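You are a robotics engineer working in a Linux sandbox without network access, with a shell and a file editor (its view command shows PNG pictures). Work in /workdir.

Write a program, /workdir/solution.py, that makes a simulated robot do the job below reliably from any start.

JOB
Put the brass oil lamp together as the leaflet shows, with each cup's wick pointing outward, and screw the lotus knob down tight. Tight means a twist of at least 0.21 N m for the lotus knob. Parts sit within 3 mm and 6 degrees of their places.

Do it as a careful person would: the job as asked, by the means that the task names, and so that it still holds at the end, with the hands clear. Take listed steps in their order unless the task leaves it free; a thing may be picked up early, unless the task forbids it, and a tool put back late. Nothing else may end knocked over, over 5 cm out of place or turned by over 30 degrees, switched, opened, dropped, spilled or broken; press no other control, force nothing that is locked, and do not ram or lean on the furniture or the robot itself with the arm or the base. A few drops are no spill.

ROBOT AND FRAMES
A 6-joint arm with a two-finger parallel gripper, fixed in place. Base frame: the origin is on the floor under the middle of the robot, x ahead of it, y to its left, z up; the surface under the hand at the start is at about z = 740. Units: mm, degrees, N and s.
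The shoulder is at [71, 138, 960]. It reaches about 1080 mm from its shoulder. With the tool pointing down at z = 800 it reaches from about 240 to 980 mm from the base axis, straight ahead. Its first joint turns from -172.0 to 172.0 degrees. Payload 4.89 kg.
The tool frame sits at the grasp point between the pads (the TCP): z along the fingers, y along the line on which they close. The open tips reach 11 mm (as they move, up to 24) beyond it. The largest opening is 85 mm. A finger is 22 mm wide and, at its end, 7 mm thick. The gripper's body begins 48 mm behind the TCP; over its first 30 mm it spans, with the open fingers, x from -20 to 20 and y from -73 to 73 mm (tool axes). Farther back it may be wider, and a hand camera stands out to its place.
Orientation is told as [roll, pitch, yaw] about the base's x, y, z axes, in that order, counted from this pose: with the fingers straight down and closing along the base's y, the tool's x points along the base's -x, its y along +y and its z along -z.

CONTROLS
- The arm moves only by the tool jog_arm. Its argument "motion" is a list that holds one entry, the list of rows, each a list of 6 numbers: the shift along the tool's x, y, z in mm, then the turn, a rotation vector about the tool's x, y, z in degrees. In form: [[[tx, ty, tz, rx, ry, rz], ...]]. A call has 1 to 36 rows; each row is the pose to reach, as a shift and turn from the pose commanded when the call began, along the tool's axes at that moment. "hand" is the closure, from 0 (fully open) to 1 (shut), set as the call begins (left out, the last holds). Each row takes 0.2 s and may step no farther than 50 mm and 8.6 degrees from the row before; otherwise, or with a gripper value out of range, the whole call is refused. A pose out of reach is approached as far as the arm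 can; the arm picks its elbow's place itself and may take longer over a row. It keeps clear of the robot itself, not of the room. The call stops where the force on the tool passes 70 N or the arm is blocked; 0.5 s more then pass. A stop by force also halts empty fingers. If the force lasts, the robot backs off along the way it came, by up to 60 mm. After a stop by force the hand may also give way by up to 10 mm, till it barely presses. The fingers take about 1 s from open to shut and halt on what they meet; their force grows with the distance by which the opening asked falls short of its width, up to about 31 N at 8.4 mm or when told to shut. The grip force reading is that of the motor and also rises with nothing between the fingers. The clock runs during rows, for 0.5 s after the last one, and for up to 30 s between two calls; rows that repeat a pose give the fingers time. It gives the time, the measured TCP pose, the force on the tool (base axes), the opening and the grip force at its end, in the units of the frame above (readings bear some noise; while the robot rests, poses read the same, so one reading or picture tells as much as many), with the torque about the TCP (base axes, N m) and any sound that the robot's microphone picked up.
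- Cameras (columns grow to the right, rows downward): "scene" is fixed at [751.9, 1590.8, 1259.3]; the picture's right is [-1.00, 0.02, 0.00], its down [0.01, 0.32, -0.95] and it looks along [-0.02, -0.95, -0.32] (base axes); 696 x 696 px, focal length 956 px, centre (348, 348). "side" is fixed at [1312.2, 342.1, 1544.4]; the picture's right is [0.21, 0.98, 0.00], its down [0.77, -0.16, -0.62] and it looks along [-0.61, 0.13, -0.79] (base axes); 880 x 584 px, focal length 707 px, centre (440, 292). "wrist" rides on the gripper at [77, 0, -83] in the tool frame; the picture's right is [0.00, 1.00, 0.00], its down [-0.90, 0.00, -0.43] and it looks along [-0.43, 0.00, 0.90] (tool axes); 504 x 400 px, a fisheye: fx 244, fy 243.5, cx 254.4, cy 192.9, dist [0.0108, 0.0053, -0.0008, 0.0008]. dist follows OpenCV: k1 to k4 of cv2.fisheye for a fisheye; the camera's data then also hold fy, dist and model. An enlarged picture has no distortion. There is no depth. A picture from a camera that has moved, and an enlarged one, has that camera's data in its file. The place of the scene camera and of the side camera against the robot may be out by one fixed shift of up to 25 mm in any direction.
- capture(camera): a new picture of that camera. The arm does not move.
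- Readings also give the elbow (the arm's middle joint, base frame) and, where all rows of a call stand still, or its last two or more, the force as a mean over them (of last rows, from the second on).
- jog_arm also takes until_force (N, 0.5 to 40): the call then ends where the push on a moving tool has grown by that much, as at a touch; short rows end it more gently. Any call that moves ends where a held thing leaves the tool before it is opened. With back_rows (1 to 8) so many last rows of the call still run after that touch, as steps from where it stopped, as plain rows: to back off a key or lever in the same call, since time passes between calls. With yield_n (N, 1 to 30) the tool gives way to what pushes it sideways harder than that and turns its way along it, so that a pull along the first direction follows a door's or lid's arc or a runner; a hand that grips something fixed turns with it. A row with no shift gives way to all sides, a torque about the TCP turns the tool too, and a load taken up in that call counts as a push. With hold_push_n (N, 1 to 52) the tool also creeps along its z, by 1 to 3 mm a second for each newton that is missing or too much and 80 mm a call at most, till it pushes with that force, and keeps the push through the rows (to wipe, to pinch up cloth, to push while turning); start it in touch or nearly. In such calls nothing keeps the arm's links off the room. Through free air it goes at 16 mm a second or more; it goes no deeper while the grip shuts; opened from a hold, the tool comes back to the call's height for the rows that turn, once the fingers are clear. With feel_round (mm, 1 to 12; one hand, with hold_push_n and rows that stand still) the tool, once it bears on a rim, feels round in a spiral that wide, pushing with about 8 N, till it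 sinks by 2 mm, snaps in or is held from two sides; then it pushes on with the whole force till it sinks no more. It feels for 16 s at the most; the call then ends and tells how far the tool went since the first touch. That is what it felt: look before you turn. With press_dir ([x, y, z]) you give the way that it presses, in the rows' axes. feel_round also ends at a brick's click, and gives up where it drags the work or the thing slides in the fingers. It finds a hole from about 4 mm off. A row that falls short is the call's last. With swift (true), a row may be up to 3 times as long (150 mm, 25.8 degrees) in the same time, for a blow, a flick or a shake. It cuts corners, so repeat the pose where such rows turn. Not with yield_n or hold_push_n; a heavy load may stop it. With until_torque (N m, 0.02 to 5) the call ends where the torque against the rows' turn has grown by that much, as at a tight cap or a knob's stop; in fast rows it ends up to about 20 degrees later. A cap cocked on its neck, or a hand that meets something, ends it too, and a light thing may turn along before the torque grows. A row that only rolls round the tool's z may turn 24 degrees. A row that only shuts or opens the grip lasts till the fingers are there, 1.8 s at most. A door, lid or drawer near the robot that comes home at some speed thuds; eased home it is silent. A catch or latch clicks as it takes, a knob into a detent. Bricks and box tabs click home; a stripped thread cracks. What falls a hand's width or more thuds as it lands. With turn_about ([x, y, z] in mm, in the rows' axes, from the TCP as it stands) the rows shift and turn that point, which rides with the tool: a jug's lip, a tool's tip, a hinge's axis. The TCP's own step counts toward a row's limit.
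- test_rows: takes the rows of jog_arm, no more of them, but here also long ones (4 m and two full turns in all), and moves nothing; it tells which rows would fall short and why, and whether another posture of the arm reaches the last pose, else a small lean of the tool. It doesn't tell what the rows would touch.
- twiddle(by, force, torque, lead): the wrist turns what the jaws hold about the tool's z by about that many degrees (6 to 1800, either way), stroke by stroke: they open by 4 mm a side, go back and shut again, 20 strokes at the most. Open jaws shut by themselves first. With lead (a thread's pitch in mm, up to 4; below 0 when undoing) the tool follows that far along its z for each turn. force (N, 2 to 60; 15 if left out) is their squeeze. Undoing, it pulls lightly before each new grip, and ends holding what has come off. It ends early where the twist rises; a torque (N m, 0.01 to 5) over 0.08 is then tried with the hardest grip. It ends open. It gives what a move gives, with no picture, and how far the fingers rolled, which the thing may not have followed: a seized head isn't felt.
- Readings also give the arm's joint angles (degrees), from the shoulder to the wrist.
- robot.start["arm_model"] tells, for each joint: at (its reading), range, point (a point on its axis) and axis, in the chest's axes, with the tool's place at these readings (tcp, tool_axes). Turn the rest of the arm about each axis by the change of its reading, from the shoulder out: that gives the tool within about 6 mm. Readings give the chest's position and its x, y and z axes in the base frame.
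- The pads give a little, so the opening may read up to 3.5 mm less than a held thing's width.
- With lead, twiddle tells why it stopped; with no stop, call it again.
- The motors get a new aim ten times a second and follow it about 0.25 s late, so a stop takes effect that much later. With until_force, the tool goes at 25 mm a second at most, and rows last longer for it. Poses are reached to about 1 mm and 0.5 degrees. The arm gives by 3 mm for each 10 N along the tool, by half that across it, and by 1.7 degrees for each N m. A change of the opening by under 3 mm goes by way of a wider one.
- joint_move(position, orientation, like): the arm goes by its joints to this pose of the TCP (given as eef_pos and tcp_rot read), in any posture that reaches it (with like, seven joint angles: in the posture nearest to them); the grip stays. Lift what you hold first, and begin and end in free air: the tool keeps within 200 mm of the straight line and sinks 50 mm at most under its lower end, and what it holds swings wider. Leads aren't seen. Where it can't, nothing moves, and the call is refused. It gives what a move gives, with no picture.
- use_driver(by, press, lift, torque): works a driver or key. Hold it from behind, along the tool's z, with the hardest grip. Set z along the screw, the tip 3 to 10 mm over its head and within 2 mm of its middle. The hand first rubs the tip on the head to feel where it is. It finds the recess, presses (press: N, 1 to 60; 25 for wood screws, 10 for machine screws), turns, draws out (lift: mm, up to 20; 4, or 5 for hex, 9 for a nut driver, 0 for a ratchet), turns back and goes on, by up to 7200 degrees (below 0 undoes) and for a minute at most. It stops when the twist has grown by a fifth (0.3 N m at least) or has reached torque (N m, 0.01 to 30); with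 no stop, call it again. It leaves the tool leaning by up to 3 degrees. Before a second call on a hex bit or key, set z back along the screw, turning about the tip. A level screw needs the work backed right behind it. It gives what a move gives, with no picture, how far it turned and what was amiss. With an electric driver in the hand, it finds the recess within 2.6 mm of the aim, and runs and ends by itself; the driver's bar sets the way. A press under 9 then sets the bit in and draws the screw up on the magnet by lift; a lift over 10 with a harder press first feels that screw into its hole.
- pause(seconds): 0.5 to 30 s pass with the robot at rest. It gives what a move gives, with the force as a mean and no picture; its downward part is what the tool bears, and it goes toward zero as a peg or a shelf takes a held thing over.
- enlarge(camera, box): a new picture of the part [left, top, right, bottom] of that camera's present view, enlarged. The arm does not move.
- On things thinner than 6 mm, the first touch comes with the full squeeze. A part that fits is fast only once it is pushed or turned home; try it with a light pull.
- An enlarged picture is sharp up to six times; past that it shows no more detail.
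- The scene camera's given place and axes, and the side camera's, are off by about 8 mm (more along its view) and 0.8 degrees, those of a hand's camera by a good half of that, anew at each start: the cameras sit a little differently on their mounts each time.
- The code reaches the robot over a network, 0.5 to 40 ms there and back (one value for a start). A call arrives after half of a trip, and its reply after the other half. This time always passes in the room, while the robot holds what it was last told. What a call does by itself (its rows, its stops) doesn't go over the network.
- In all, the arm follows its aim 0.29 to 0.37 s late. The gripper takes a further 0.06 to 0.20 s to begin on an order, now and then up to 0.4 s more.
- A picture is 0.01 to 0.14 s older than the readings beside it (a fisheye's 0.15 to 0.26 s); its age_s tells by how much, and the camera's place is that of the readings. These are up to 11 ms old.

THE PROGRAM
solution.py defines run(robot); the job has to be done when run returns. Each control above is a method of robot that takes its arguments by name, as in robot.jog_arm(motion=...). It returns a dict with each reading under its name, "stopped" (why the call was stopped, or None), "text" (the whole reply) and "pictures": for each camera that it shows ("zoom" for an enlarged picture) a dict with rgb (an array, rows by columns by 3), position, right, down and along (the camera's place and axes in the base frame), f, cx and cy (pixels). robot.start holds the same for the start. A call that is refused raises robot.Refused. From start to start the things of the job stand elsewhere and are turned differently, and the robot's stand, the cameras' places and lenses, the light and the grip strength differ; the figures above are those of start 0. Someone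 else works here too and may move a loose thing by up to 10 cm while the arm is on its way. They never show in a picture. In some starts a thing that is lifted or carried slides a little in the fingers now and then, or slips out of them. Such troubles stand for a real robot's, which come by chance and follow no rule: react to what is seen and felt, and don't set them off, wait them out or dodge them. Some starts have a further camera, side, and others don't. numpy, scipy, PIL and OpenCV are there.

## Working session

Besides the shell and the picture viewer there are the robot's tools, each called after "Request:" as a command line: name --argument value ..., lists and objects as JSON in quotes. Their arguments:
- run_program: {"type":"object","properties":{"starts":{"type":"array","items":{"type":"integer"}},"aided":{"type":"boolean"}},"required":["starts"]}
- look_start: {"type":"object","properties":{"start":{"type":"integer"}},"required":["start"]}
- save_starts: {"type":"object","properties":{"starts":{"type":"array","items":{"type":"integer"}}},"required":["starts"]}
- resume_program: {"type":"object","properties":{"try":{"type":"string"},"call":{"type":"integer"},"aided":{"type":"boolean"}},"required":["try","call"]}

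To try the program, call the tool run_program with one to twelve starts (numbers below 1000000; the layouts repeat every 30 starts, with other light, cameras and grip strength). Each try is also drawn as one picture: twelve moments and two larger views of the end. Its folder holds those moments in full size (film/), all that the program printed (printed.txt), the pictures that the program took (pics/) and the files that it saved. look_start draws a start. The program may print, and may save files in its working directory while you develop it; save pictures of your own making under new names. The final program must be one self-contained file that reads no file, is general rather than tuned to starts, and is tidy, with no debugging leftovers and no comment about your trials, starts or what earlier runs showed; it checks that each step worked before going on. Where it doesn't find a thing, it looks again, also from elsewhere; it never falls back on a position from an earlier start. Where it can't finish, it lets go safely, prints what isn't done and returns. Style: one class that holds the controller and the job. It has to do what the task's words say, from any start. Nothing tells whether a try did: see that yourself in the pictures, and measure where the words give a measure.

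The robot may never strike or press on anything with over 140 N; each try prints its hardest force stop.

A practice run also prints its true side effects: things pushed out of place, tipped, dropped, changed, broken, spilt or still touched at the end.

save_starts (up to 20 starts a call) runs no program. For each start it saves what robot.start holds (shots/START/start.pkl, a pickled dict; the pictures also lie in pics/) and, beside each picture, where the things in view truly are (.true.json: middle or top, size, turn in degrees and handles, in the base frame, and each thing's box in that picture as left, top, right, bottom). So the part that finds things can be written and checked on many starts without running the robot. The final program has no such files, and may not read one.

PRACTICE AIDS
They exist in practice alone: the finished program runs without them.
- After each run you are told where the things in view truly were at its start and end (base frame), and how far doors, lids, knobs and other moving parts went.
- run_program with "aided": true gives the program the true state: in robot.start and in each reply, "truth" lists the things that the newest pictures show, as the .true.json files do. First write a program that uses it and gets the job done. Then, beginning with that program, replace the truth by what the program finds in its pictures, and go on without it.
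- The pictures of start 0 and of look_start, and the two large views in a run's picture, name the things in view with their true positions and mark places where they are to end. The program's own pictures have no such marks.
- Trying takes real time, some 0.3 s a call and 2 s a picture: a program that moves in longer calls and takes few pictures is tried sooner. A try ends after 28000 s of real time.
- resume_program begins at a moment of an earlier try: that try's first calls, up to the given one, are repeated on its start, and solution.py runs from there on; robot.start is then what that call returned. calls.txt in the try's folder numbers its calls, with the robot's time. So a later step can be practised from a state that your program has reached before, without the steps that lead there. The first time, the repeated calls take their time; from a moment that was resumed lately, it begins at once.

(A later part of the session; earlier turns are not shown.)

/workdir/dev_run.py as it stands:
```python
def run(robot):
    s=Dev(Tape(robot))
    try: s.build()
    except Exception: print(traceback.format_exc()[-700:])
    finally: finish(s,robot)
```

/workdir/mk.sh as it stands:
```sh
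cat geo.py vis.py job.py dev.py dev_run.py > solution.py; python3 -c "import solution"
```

View /workdir/v/a.png

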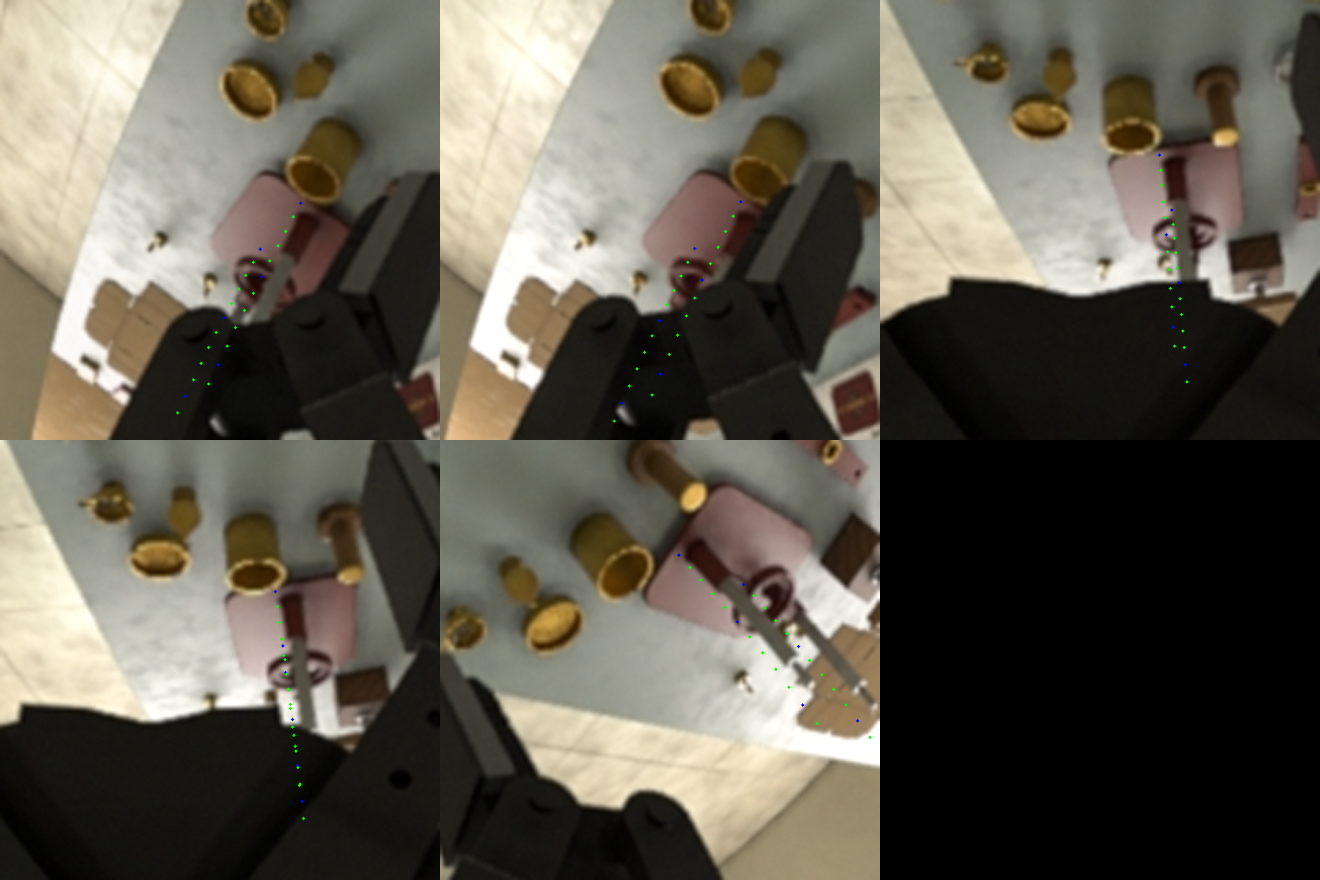

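```bash
cd /workdir && sh mk.sh && wc -l geo.py vis.py job.py dev.py dev_run.py && cat geo.py
```

```text
  118 geo.py
  333 vis.py
  581 job.py
   51 dev.py
    5 dev_run.py
 1088 total
"""Puts the brass oil lamp together as its leaflet shows and screws the lotus knob tight."""
from types import SimpleNamespace as Record

import cv2
import numpy as np
from scipy.ndimage import distance_transform_edt, maximum_filter
from scipy.optimize import linear_sum_assignment
from scipy.spatial import ConvexHull, cKDTree
from scipy.spatial.transform import Rotation

UP = np.array([0, 0, 1.])
DOWN = np.diag([-1., 1, -1])
SHOULDER = np.array([60, 0, 960.])


# ---------------------------------------------------------------- the robot's geometry

def turn(vector):
    return Rotation.from_rotvec(vector, degrees=True).as_matrix()


def rotvec(axes):
    return Rotation.from_matrix(axes).as_rotvec(degrees=True)


def wrap(angle):
    return (np.asarray(angle) + 180) % 360 - 180


def bearing(vector):
    return np.degrees(np.arctan2(vector[..., 1], vector[..., 0]))


def heading(angle):
    angle = np.radians(angle)
    return np.stack([np.cos(angle), np.sin(angle), 0 * angle], -1)


def span(vector):
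    """Length of a vector as seen from above."""
    return np.hypot(vector[..., 0], vector[..., 1])


def tool_axes(yaw, tilt):
    """Tool axes with the fingers leaning by tilt towards the bearing yaw and the camera behind them."""
    yaw, tilt = np.broadcast_arrays(yaw, tilt)
    return Rotation.from_euler('ZY', np.stack([yaw, -tilt], -1), degrees=True).as_matrix() @ DOWN


def posture(places, axes):
    """For tool poses: swing, elbow and roll angles, and the arm's links as balls (centres, radii)."""
    z = axes[:, :, 2]
    wrist = places - 242 * z - SHOULDER
    swing = bearing(wrist) - np.degrees(np.arcsin(np.clip(134 / span(wrist), -1, 1)))
    out, side = heading(swing), heading(swing + 90)
    link = np.cross(z, side)
    link /= np.linalg.norm(link, axis=1, keepdims=True)
    fore = wrist - 100 * link
    r, h = (fore * out).sum(1), fore[:, 2]
    bend = np.arccos(np.clip((r * r + h * h - 425 ** 2 - 392 ** 2) / (2 * 425 * 392), -1, 1))
    lean = np.arctan2(r, h) - np.arctan2(392 * np.sin(bend), 425 + 392 * np.cos(bend))
    elbow = 425 * (np.sin(lean)[:, None] * out + np.cos(lean)[:, None] * UP)
    x = axes[:, :, 0]
    roll = np.arctan2((np.cross(x, link) * z).sum(1), -(link * x).sum(1))
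    end = fore - 127 * side
    links = [(138 * side, elbow + 138 * side, 45, 16), (elbow + 138 * side, elbow + 152 * side, 87, 2),
             (elbow + 7 * side, elbow + 70 * side, 62, 2), (elbow + 7 * side, end, 38, 16), (end, end, 66, 1),
             (fore, wrist, 60, 3), (wrist, wrist + 110 * z, 42, 6)]
    centres = np.concatenate([np.linspace(a, b, n, axis=1) for a, b, _, n in links], 1) + SHOULDER
    radii = np.concatenate([np.full(n, radius) for _, _, radius, n in links])
    return swing, np.degrees(bend), np.degrees(roll), centres, radii


def finger_tip(width):
    """How far the finger tips reach beyond the TCP at this opening."""
    return np.sqrt(57.5 ** 2 - (width / 2 - 5.5) ** 2) - 33


def hand(width):
    """The hand as balls in the tool frame: x, y, z, radius and the room wanted round each."""
    y, tip = width / 2, finger_tip(width)
    knuckle = (y + 26, tip - 51)
    bars = []
    for s in (-1, 1):
        bars += [((x, s * (y + 3.5), tip - 3.5), (x, s * (y + 3.5), tip - 17), 3.5, 5) for x in (-7.5, 0, 7.5)]
        for x in (-6, 6):
            bars += [((x, s * (y + 6.5), tip - 24), (x, s * (y + 8), tip - 44), 7, 6),
                     ((x, s * (y + 16), tip - 47), (x, s * knuckle[0], knuckle[1]), 7, 8),
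                     ((x, s * knuckle[0], knuckle[1] - 12), (x, s * 60, -80), 9, 8)]
        bars += [((x, s * (y + 8), tip - 44), (x, s * 16, -66), 6, 6) for x in (-14, 14)]
    bars += [((0, -24, -82), (0, 24, -82), 22, 6), ((0, 0, -112), (0, 0, -130), 39, 6),
             ((-49, -12, -87), (-49, 12, -87), 5, 6), ((-39, 0, -99), (-39, 0, -106), 17, 6),
             ((82, 0, -94), (82, 0, -95), 19, 8), ((40, 0, -117), (66, 0, -104), 10, 8)]
    return np.array([(*p, radius, room) for a, b, radius, room in bars
                     for p in np.linspace(a, b, 2 + int(np.linalg.norm(np.subtract(a, b)) / radius / 1.6))])


def leg(start, end, mm=32, degrees=7):
    """Poses from start to end, swinging round the robot and rolling the way that the wrist allows."""
    (p0, a0), (p1, a1) = start, end
    swing, _, roll, _, _ = posture(np.array([p0, p1]), np.array([a0, a1]))
    spin = bearing(a1[:, 1]) - bearing(a0[:, 1])
    spin += 360 * np.round((wrap(swing[1] - swing[0]) - (roll[1] - roll[0]) - spin) / 360)
    lean = rotvec(turn(-spin * UP) @ a1 @ a0.T)
    polar = np.array([(span(p - SHOULDER), bearing(p - SHOULDER), p[2]) for p in (p0, p1)])
    change = polar[1] - polar[0]
    change[1] = wrap(change[1])
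    length = np.linalg.norm(change * [1, np.radians(polar[:, 0].max()), 1])
    count = int(1 + max(length / mm, np.hypot(spin, np.linalg.norm(lean)) / degrees))
    share = np.arange(1, count + 1)[:, None] / count
    radius, angle, z = (polar[0] + share * change).T
    places = SHOULDER * [1, 1, 0] + radius[:, None] * heading(angle) + z[:, None] * UP
    return places, turn(share * spin * UP) @ turn(share * lean) @ a0


def path(poses, **steps):
    legs = [leg(a, b, **steps) for a, b in zip(poses, poses[1:])]
    return np.concatenate([p for p, _ in legs]), np.concatenate([a for _, a in legs])
```

```bash
cd /workdir && cat vis.py
```

```text
# ---------------------------------------------------------------- the kit

def circle(radius, height, count=16):
    return radius * heading(np.arange(count) * 360 / count) + height * UP


def lathe(profile, sides=48):
    """Convex pieces of a turned body, given as (radius, height) corners from the bottom up."""
    rings = [circle(radius, height, sides) for radius, height in profile]
    step = np.diff(np.array(profile, float), axis=0)
    hollow = step[:-1, 0] * step[1:, 1] - step[:-1, 1] * step[1:, 0] < 0
    cuts = [0, *(np.flatnonzero(hollow) + 1), len(profile) - 1]
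    return [np.vstack(rings[a:b + 1]) for a, b in zip(cuts, cuts[1:])]


def thinned(points, cell):
    return points[np.unique(np.round(points / cell), axis=0, return_index=True)[1]]


def kind(shape, width=0, floor=0, girth=0, belly=0, rests=()):
    """A sort of part, made of convex pieces.

    Standing, it is gripped where it has this width, with the pads above the height floor. Fallen, it may rest at one
    of these tilts and is gripped at the height belly, where it has this girth.
    """
    skin = []
    for piece in shape:
        n = int(np.ptp(piece, axis=0).max() / 3) + 1
        blend = np.array([(i, j, n - i - j) for i in range(n + 1) for j in range(n + 1 - i)]) / n
        skin.append((blend @ piece[ConvexHull(piece).simplices]).reshape(-1, 3))
    skin = thinned(np.vstack(skin), 3)
    return Record(shape=shape, skin=skin, height=max(p[:, 2].max() for p in shape), width=width, floor=floor,
                  girth=girth, belly=belly, rests=rests)


def grip_pose(kind, yaw, tilt):
    """The tool's pose, counted from a standing part's base, in which the pads hold it."""
    axes, (ahead, down, _) = tool_axes(yaw, tilt), 11 * heading(abs(tilt))
    tips = (kind.floor + down) * UP + np.clip(tilt / 4.6, 1 - ahead, ahead - 1) * heading(yaw)
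    return tips - finger_tip(kind.width) * axes[..., 2], axes


COLLAR, LONG_STEM, RING, CARRIER, CUP = 'bell collar', 'long stem', 'wide ring', 'five-armed carrier', 'oil cup'
SHORT_STEM, BOWL, BEAD, KNOB = 'short stem', 'top bowl', 'small bead', 'lotus knob'
ORDER = [COLLAR, LONG_STEM, RING, CARRIER, *[CUP] * 5, SHORT_STEM, BOWL, BEAD, KNOB]
ROD_TOP, PEG_REACH, PEG_SEAT, PEG_TOP = 230, 64.1, 4.1, 13.1
ROD = np.vstack([circle(4, z, 8) for z in range(30, ROD_TOP + 1, 2)])
ARM = [np.array([(x, y, z) for x in (10, PEG_REACH) for y in (-3.9, 3.9) for z in (0, 4.6)]),
       *(piece + [PEG_REACH, 0, 0]
         for piece in lathe([(11.2, 0), (11.2, PEG_SEAT), (3.1, PEG_SEAT), (3.1, PEG_TOP)], 24))]
SPOUT = np.array([(15.3, -9.5, 26), (15.3, 9.5, 26), (31.5, 0, 26), (17.8, 0, 17.5)])
SPOUT_FLANKS = np.array([(x, y, 26) for x in (19.5, 21, 22.5) for y in (-4.3, -3.2, 3.2, 4.3)])
WICK = np.array([(x, y, 27.5) for x in (15, 18, 20, 22, 24) for y in (-1.3, 0, 1.3)])
SPOKES = np.vstack([circle(radius, 3, 5) for radius in range(25, 71, 5)])
FOOT = kind(lathe([(63.7, 0), (64, 4.7), (58.5, 6), (58.5, 10.5), (56, 13), (45, 15), (45, 18), (24.5, 25),
                   (24.5, 30)]))
STRANGER = kind(lathe([(27, 0), (27, 60)]))
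KIT = {
    COLLAR: kind(lathe([(21.9, 0), (21.9, 9.4), (10.7, 18.7), (13, 21), (13, 24)]),
                 width=44, floor=.5, girth=44, belly=5, rests=(90, 125, 180)),
    LONG_STEM: kind(lathe([(12.8, 0), (12.8, 2.9), (8.7, 6.1), (14.8, 15.5), (14.4, 19.5), (9.3, 30), (9.3, 44.4),
                           (12.8, 47.2), (12.8, 50)]), width=26, floor=32, girth=29, belly=17, rests=(92, 180)),
    RING: kind(lathe([(11, 0), (19.6, 4.2), (19.8, 14), (10.8, 18)]),
               width=40, floor=1, girth=40, belly=9, rests=(30, 90)),
    CARRIER: kind(lathe([(13.9, 0), (13.9, 6.6), (11.5, 8.6), (11.5, 22)])
                  + [piece @ turn(72 * k * UP).T for k in range(5) for piece in ARM],
                  width=26, floor=9, girth=24, belly=18, rests=(180,)),
    CUP: kind(lathe([(10.8, 0), (10.8, 2), (7.8, 5.1), (8.8, 9.3), (17.8, 15.3), (18, 26)]) + [SPOUT],
              width=36, floor=11, girth=36, belly=21, rests=(65, 90, 180)),
    SHORT_STEM: kind(lathe([(11.9, 0), (11.9, 2.8), (8.3, 5.9), (8.3, 30.4), (11.9, 33), (11.9, 36)]),
                     width=24, floor=21, girth=24, belly=33, rests=(90,)),
    BOWL: kind(lathe([(18, 0), (31, 6), (38.8, 12), (38.6, 14), (10.2, 14), (10.2, 26)]),
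               width=21, floor=15, girth=77, belly=13, rests=(20, 157, 180)),
    BEAD: kind(lathe([(9, 0), (12.3, 3), (12.3, 11), (9, 14)]), width=25, floor=1, girth=25, belly=7, rests=(90,)),
    KNOB: kind(lathe([(11.3, 0), (11.3, 12.2), (8.6, 12.5), (14.5, 19.3), (14.3, 30.9), (5, 45), (1.1, 53)]),
               width=28, floor=15, girth=29, belly=25, rests=(88, 120)),
}


# ---------------------------------------------------------------- pictures

ANY_WAY = np.eye(6)  # ways in which a fit may move a thing: shifts along and turns about x, y and z
SHIFT, SHIFT_AND_TURN = ANY_WAY[:2], ANY_WAY[[0, 1, 5]]


def view_of(picture):
    """A picture with its camera, how yellow each pixel is and how much it looks like brass (0 to 1)."""
    rgb = picture['rgb'].astype(np.float32)
    yellow = rgb[..., 1] - rgb[..., 2]
    axes = Rotation.from_matrix(np.array([picture[k] for k in ('right', 'down', 'along')], float)).as_matrix()
    return Record(grey=rgb.mean(2), yellow=yellow, brass=np.clip((yellow / (rgb.sum(2) + 12) - .09) / .08, 0, 1),
                  eye=np.array(picture['position'], float), axes=axes, dist=picture.get('dist'),
                  f=np.array([picture['f'], picture.get('fy', picture['f'])]),
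                  centre=np.array([picture['cx'], picture['cy']]))


def project(view, points):
    p = (points - view.eye) @ view.axes.T
    if view.dist is None:
        return view.centre + view.f * p[..., :2] / np.maximum(p[..., 2:], 1)
    aside = span(p)[..., None] + 1e-9
    angle = np.arctan2(aside, p[..., 2:])
    return view.centre + view.f * p[..., :2] / aside * angle * np.polyval([*view.dist[::-1], 1], angle ** 2)


def sample(image, pixels):
    """The image's values at these places; nan outside it."""
    pixels = (pixels - .5).astype(np.float32)
    grid = pixels[:, None] if pixels.ndim == 2 else pixels
    return cv2.remap(image, grid, None, cv2.INTER_LINEAR, borderValue=np.nan).reshape(pixels.shape[:-1])


def blank_out(view, centres, radii):
    """Marks as unknown what lies behind these balls or outside a fisheye's round."""
    hidden = np.full(view.grey.shape, view.dist is not None, np.uint8)
    if view.dist is not None:
        cv2.circle(hidden, view.centre.astype(int).tolist(), int(1.06 * view.f[0]), 0, -1)
    ahead = (centres - view.eye) @ view.axes[2] > radii + 10
    centres, radii = centres[ahead], radii[ahead, None] + 2
    middles = project(view, centres)
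    sizes = np.max([span(project(view, centres + radii * axis) - middles) for axis in view.axes[:2]], 0)
    for middle, size in zip(middles.astype(int).tolist(), sizes):
        cv2.circle(hidden, middle, int(1.1 * size), 1, -1)
    view.brass[hidden > 0] = view.grey[hidden > 0] = np.nan


def shows(view, place):
    """Whether a small thing that stands at a place is wholly in view."""
    return not np.isnan(sample(view.brass, project(view, place + np.r_[circle(22, 0, 8), circle(18, 35, 8)]))).any()


def outline(view, shape, axes, place, count=160):
    """Points of a shape that lie on its silhouette (in its own frame), and their normals in the picture."""
    hulls = []
    for piece in shape:
        pixels = project(view, piece @ axes.T + place)
        order = cv2.convexHull(pixels.astype(np.float32), returnPoints=False)[:, 0]
        hulls.append((piece[np.r_[order, order[0]]], pixels[np.r_[order, order[0]]]))
    every = np.vstack([pixels for _, pixels in hulls])
    low, size = every.min(0), np.ptp(every, axis=0).max() + 1e-6
    covered = np.zeros((256, 256), np.uint8)
    points, spots, normals = [], [], []
    for corners, pixels in hulls:
        pixels = (pixels - low) * 240 / size + 8
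        cv2.fillConvexPoly(covered, np.round(pixels * 16).astype(np.int32), 1, shift=4)
        edge = np.diff(pixels, axis=0)
        length = span(edge) + 1e-9
        arc = np.r_[0, np.cumsum(length)]
        steps = np.arange(0, arc[-1], 770 / count)
        i = np.searchsorted(arc, steps, 'right') - 1
        share = ((steps - arc[i]) / length[i])[:, None]
        points.append(corners[i] + share * (corners[i + 1] - corners[i]))
        spots.append(pixels[i] + share * edge[i])
        normals.append(edge[i, ::-1] * [1, -1] / length[i, None])
    points, spots, normals = map(np.vstack, (points, spots, normals))
    column, row = np.round(spots + 2 * normals).astype(int).T
    free = covered[row, column] == 0
    return points[free], normals[free]


def brass_edges(view, pixels, normals, reach):
    """How far out along each normal the brass ends (pixels); nan where it doesn't within reach."""
    steps = np.arange(-reach - 4, reach + 4.1, .5)
    line = pixels[:, None] + steps[:, None] * normals[:, None]
    brass, yellow = sample(view.brass, line), np.nan_to_num(sample(view.yellow, line))
    total, unknown = np.nancumsum(brass, 1), np.cumsum(np.isnan(brass), 1)
    i = np.arange(8, len(steps) - 8)
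    drop = (total[:, i - 1] - total[:, i - 7] - total[:, i + 6] + total[:, i]) / 6
    drop *= unknown[:, i + 8] == unknown[:, i - 8]
    best, rows = np.argmax(drop - .25 * np.abs(steps[i]) / reach, 1), np.arange(len(pixels))
    near = i[best, None] + np.arange(-5, 6)
    fall = np.maximum(-np.diff(yellow[rows[:, None], near], axis=1), 0) ** 2 + 1e-9
    offset = (fall * (steps[near[:, 1:]] - .25)).sum(1) / fall.sum(1)
    return np.where(drop[rows, best] > .45, offset, np.nan)


def measure(view, rim, axes, place, reach):
    """For the outline points in view: place, direction of measure, offset of the edge (mm) and its likely error."""
    corners, normals = rim
    points = corners @ axes.T + place
    pixels = project(view, points)
    shown = ~np.isnan(sample(view.brass, pixels))
    if not shown.any():
        return np.zeros((0, 3)), np.zeros((0, 3)), np.zeros(0), np.zeros(0)
    points, pixels, normals = points[shown], pixels[shown], normals[shown]
    way = np.stack([((project(view, points + step) - pixels) * normals).sum(1) for step in np.eye(3) / 10], 1) * 10
    scale = np.linalg.norm(way, axis=1)
    offset = brass_edges(view, pixels, normals, int(np.clip(reach * np.median(scale) + 1, 2, 120)))
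    return points, way / scale[:, None], offset / scale, np.hypot(.35, .45 / scale)


def solve(matrix, values, errors, spread, stiffness, rest=0.):
    """Least squares that ignores values further off than about spread; stiffness pulls the result towards rest."""
    known = ~np.isnan(values)
    matrix, values, errors = matrix[known], values[known], errors[known]
    result = np.zeros(matrix.shape[1])
    for wider in (4, 2, 1, 1, 1):
        weighted = matrix.T / errors ** 2 / (1 + ((values - matrix @ result) / (wider * spread)) ** 2) ** 2
        result = np.linalg.solve(weighted @ matrix + np.diag(stiffness), weighted @ values + stiffness * rest)
    return result


def fit(views, shape, axes, place, free=SHIFT, reaches=(6, 3, 1.5), count=160):
    """Moves a shape in the free ways onto the brass outlines: (axes, place, the share of it that matches)."""
    rims = None
    if not views:
        return axes, place, 0.
    for reach in reaches:
        if rims is None or free[:, 3:].any():
            rims = [outline(view, shape, axes, place, count) for view in views]
        points, way, offset, error = map(np.concatenate, zip(
            *[measure(view, rim, axes, place, reach) for view, rim in zip(views, rims)]))
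        if len(offset) < 25:
            return axes, place, 0.
        matrix = np.c_[way, np.radians(np.cross(points - place, way))] @ free.T
        step = solve(matrix, offset, error, reach / 3, np.full(len(free), .2))
        axes, place = turn(step @ free[:, 3:]) @ axes, place + step @ free[:, :3]
    return axes, place, np.nan_to_num(np.exp(-((offset - matrix @ step) / error) ** 2 / 2)).mean()


def brassiness(views, points):
    """The share of the views that show brass at each point."""
    values = np.array([sample(view.brass, project(view, points)) for view in views])
    return np.nansum(values, 0) / np.maximum((~np.isnan(values)).sum(0), min(len(views), 3))


def best_turn(views, axes, place, angles, brass, other):
    """Of these turns of a part, the one that best puts one set of its points on brass and the other off it."""
    turns = (axes @ turn(angles[:, None] * UP)).swapaxes(1, 2)
    scores = brassiness(views, place + brass @ turns).mean(1) - brassiness(views, place + other @ turns).mean(1)
    good = scores >= scores.max() - .05
    good &= np.abs(wrap(angles - angles[scores.argmax()])) < 15
    return axes @ turn(bearing(heading(angles[good]).mean(0)) * UP)


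def best_shift(views, points, place):
    """The place near the given one at which these points lie best on brass, and how well."""
    x, y = np.mgrid[-21:22:3, -21:22:3]
    places = place + np.c_[x.ravel(), y.ravel(), 0 * x.ravel()]
    scores = brassiness(views, places[:, None] + thinned(points, 7)).mean(1)
    return places[scores >= scores.max() - .02].mean(0), scores.max()


def fit_part(views, name, axes, place, free=SHIFT, reaches=(6, 3, 1.5)):
    """Fits one sort of part to the views, with the way that its arms or its wick point: (axes, place, match)."""
    shape = KIT[name].shape
    if name == CARRIER and views:
        axes = best_turn(views, axes, place, np.arange(-36., 36, 2), SPOKES, SPOKES @ turn(36 * UP))
        return fit(views, shape, axes, place, np.r_[free, [[0, 0, 0, *axes[:, 2]]]], reaches, 300)
    if name == CUP and views:
        axes, place, _ = fit(views, shape[:-1], axes, place, free, reaches)
        beside = WICK if axes[2, 2] > .9 else np.vstack([SPOUT_FLANKS @ turn(a * UP) for a in (-50, 50)])
        axes, reaches = best_turn(views, axes, place, np.arange(0., 360), SPOUT_FLANKS, beside), reaches[-1:]
    return fit(views, shape, axes, place, free, reaches)


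def fit_tumbled(views, name, place):
    """Fits a part that may stand, lie or lean near a place in any way: (axes, place, match)."""
    kind, guesses = KIT[name], []
    skin = kind.skin[span(kind.skin) < 19] if name == CUP else kind.skin
    for tilt in (0, *kind.rests):
        for way in np.arange(0, 360, 15 if tilt % 180 else 360):
            axes = turn(tilt * heading(way))
            points = skin @ axes.T
            base = place - np.r_[points.mean(0)[:2], points[:, 2].min()]
            guesses.append((tilt % 180, axes, *best_shift(views, points, base)))
    guesses.sort(key=lambda guess: (guess[0] > 0, -guess[3]))
    return max((fit_part(views, name, axes, base, ANY_WAY, (8, 6, 4, 3, 2, 1.5)) for _, axes, base, _ in guesses[:8]),
               key=lambda found: found[2])


def foot_scores(views, places):
    """How much a broad round brass foot seems to stand at each place."""
    inner, outer = np.r_[circle(56, 8), circle(36, 22, 8)], np.r_[circle(78, 8), circle(25, 62, 8)]
    return brassiness(views, places[:, None] + inner).mean(1) - brassiness(views, places[:, None] + outer).mean(1)


def stereo(a, b):
    """Points in space from two fisheye views that lie side by side."""
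    base = np.linalg.norm(b.eye - a.eye)
    along = (b.eye - a.eye) / base
    across = np.cross(a.axes[2], along)
    across /= np.linalg.norm(across)
    step = 1 / 260
    swing, aside = np.mgrid[-.95:.95:step, -1.45:1.1:step][..., None]
    rays = np.cos(swing) * np.cross(along, across) + np.sin(swing) * across + np.tan(aside) * along
    left, right = (sample(110 * np.sqrt(v.grey / np.nanmean(v.grey)), project(v, v.eye + rays)) for v in (a, b))
    matcher = cv2.StereoSGBM_create(0, 96, 5, P1=100, P2=900, disp12MaxDiff=1, uniquenessRatio=12,
                                    speckleWindowSize=60, speckleRange=1, mode=cv2.STEREO_SGBM_MODE_HH)
    shift = matcher.compute(*(np.nan_to_num(g).clip(0, 255).astype(np.uint8) for g in (left, right))) / 16
    row, column = np.indices(shift.shape)
    right = sample(right, np.dstack([column - shift, row]) + .5)
    left, right = (cv2.Sobel(cv2.GaussianBlur(g, (3, 3), .7), -1, 1, 0) / 8 for g in (left, right))
    both, one, other = (cv2.GaussianBlur(g, (7, 7), 1.8) for g in (left * right, left * left, right * right))
    sure = (shift > 4) & (both > .85 * np.sqrt(one * other)) & (np.abs(left) > 1)
    return a.eye + rays[sure] * base / (np.tan(aside[sure]) - np.tan(aside[sure] - step * shift[sure, None]))


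def leaflets(cloud, table, centre):
    """The leaning A3 leaflets in a cloud, each filled in to its full size, and the rest of the cloud."""
    random, sheets = np.random.default_rng(0), [np.zeros((0, 3))]
    for _ in range(3):
        high = cloud[cloud[:, 2] > table + 45]
        if len(high) < 100:
            break
        a, b, c = high[random.integers(len(high), size=(3, 1500))]
        normal = np.cross(b - a, c - a)
        normal /= np.linalg.norm(normal, axis=1, keepdims=True) + 1e-9
        votes = (np.abs(high @ normal.T - (a * normal).sum(1)) < 4).sum(0) * (np.abs(np.abs(normal[:, 2]) - .48) < .08)
        middle, normal = a[votes.argmax()], normal[votes.argmax()]
        for _ in range(10):
            edge = heading(bearing(normal) + 90)
            on = high[(np.abs((high - middle) @ normal) < 5) & (np.abs((high - middle) @ edge) < 230)]
            on = on[np.argsort(on @ edge)]
            on = max(np.split(on, np.flatnonzero(np.diff(on @ edge) > 25) + 1), key=len)
            if len(on) < 80:
                return np.vstack(sheets), cloud
            middle = on.mean(0)
            normal = np.linalg.svd(on - middle, full_matrices=False)[2][2]
        slope = np.cross(normal, edge)
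        slope /= np.linalg.norm(slope) * np.sign(slope[2])
        first, last = np.percentile((on - middle) @ edge, [.3, 99.7])
        if last - first < 50 or np.ptp(on[:, 2]) < 70 or abs(slope[2] - .87) > .05:
            break
        unseen = np.full(2, max(420 - (last - first), 0))
        unseen[int((middle - centre) @ edge < 0)] = min(unseen[0], 20)
        along, rise = np.meshgrid(np.linspace(first - unseen[0], last + unseen[1], 70),
                                  (np.linspace(table, table + 265, 50) - middle[2]) / slope[2])
        sheets.append(middle + along.reshape(-1, 1) * edge + rise.reshape(-1, 1) * slope)
        cloud = cloud[cKDTree(sheets[-1]).query(cloud)[0] > 22]
    return np.vstack(sheets), cloud
```

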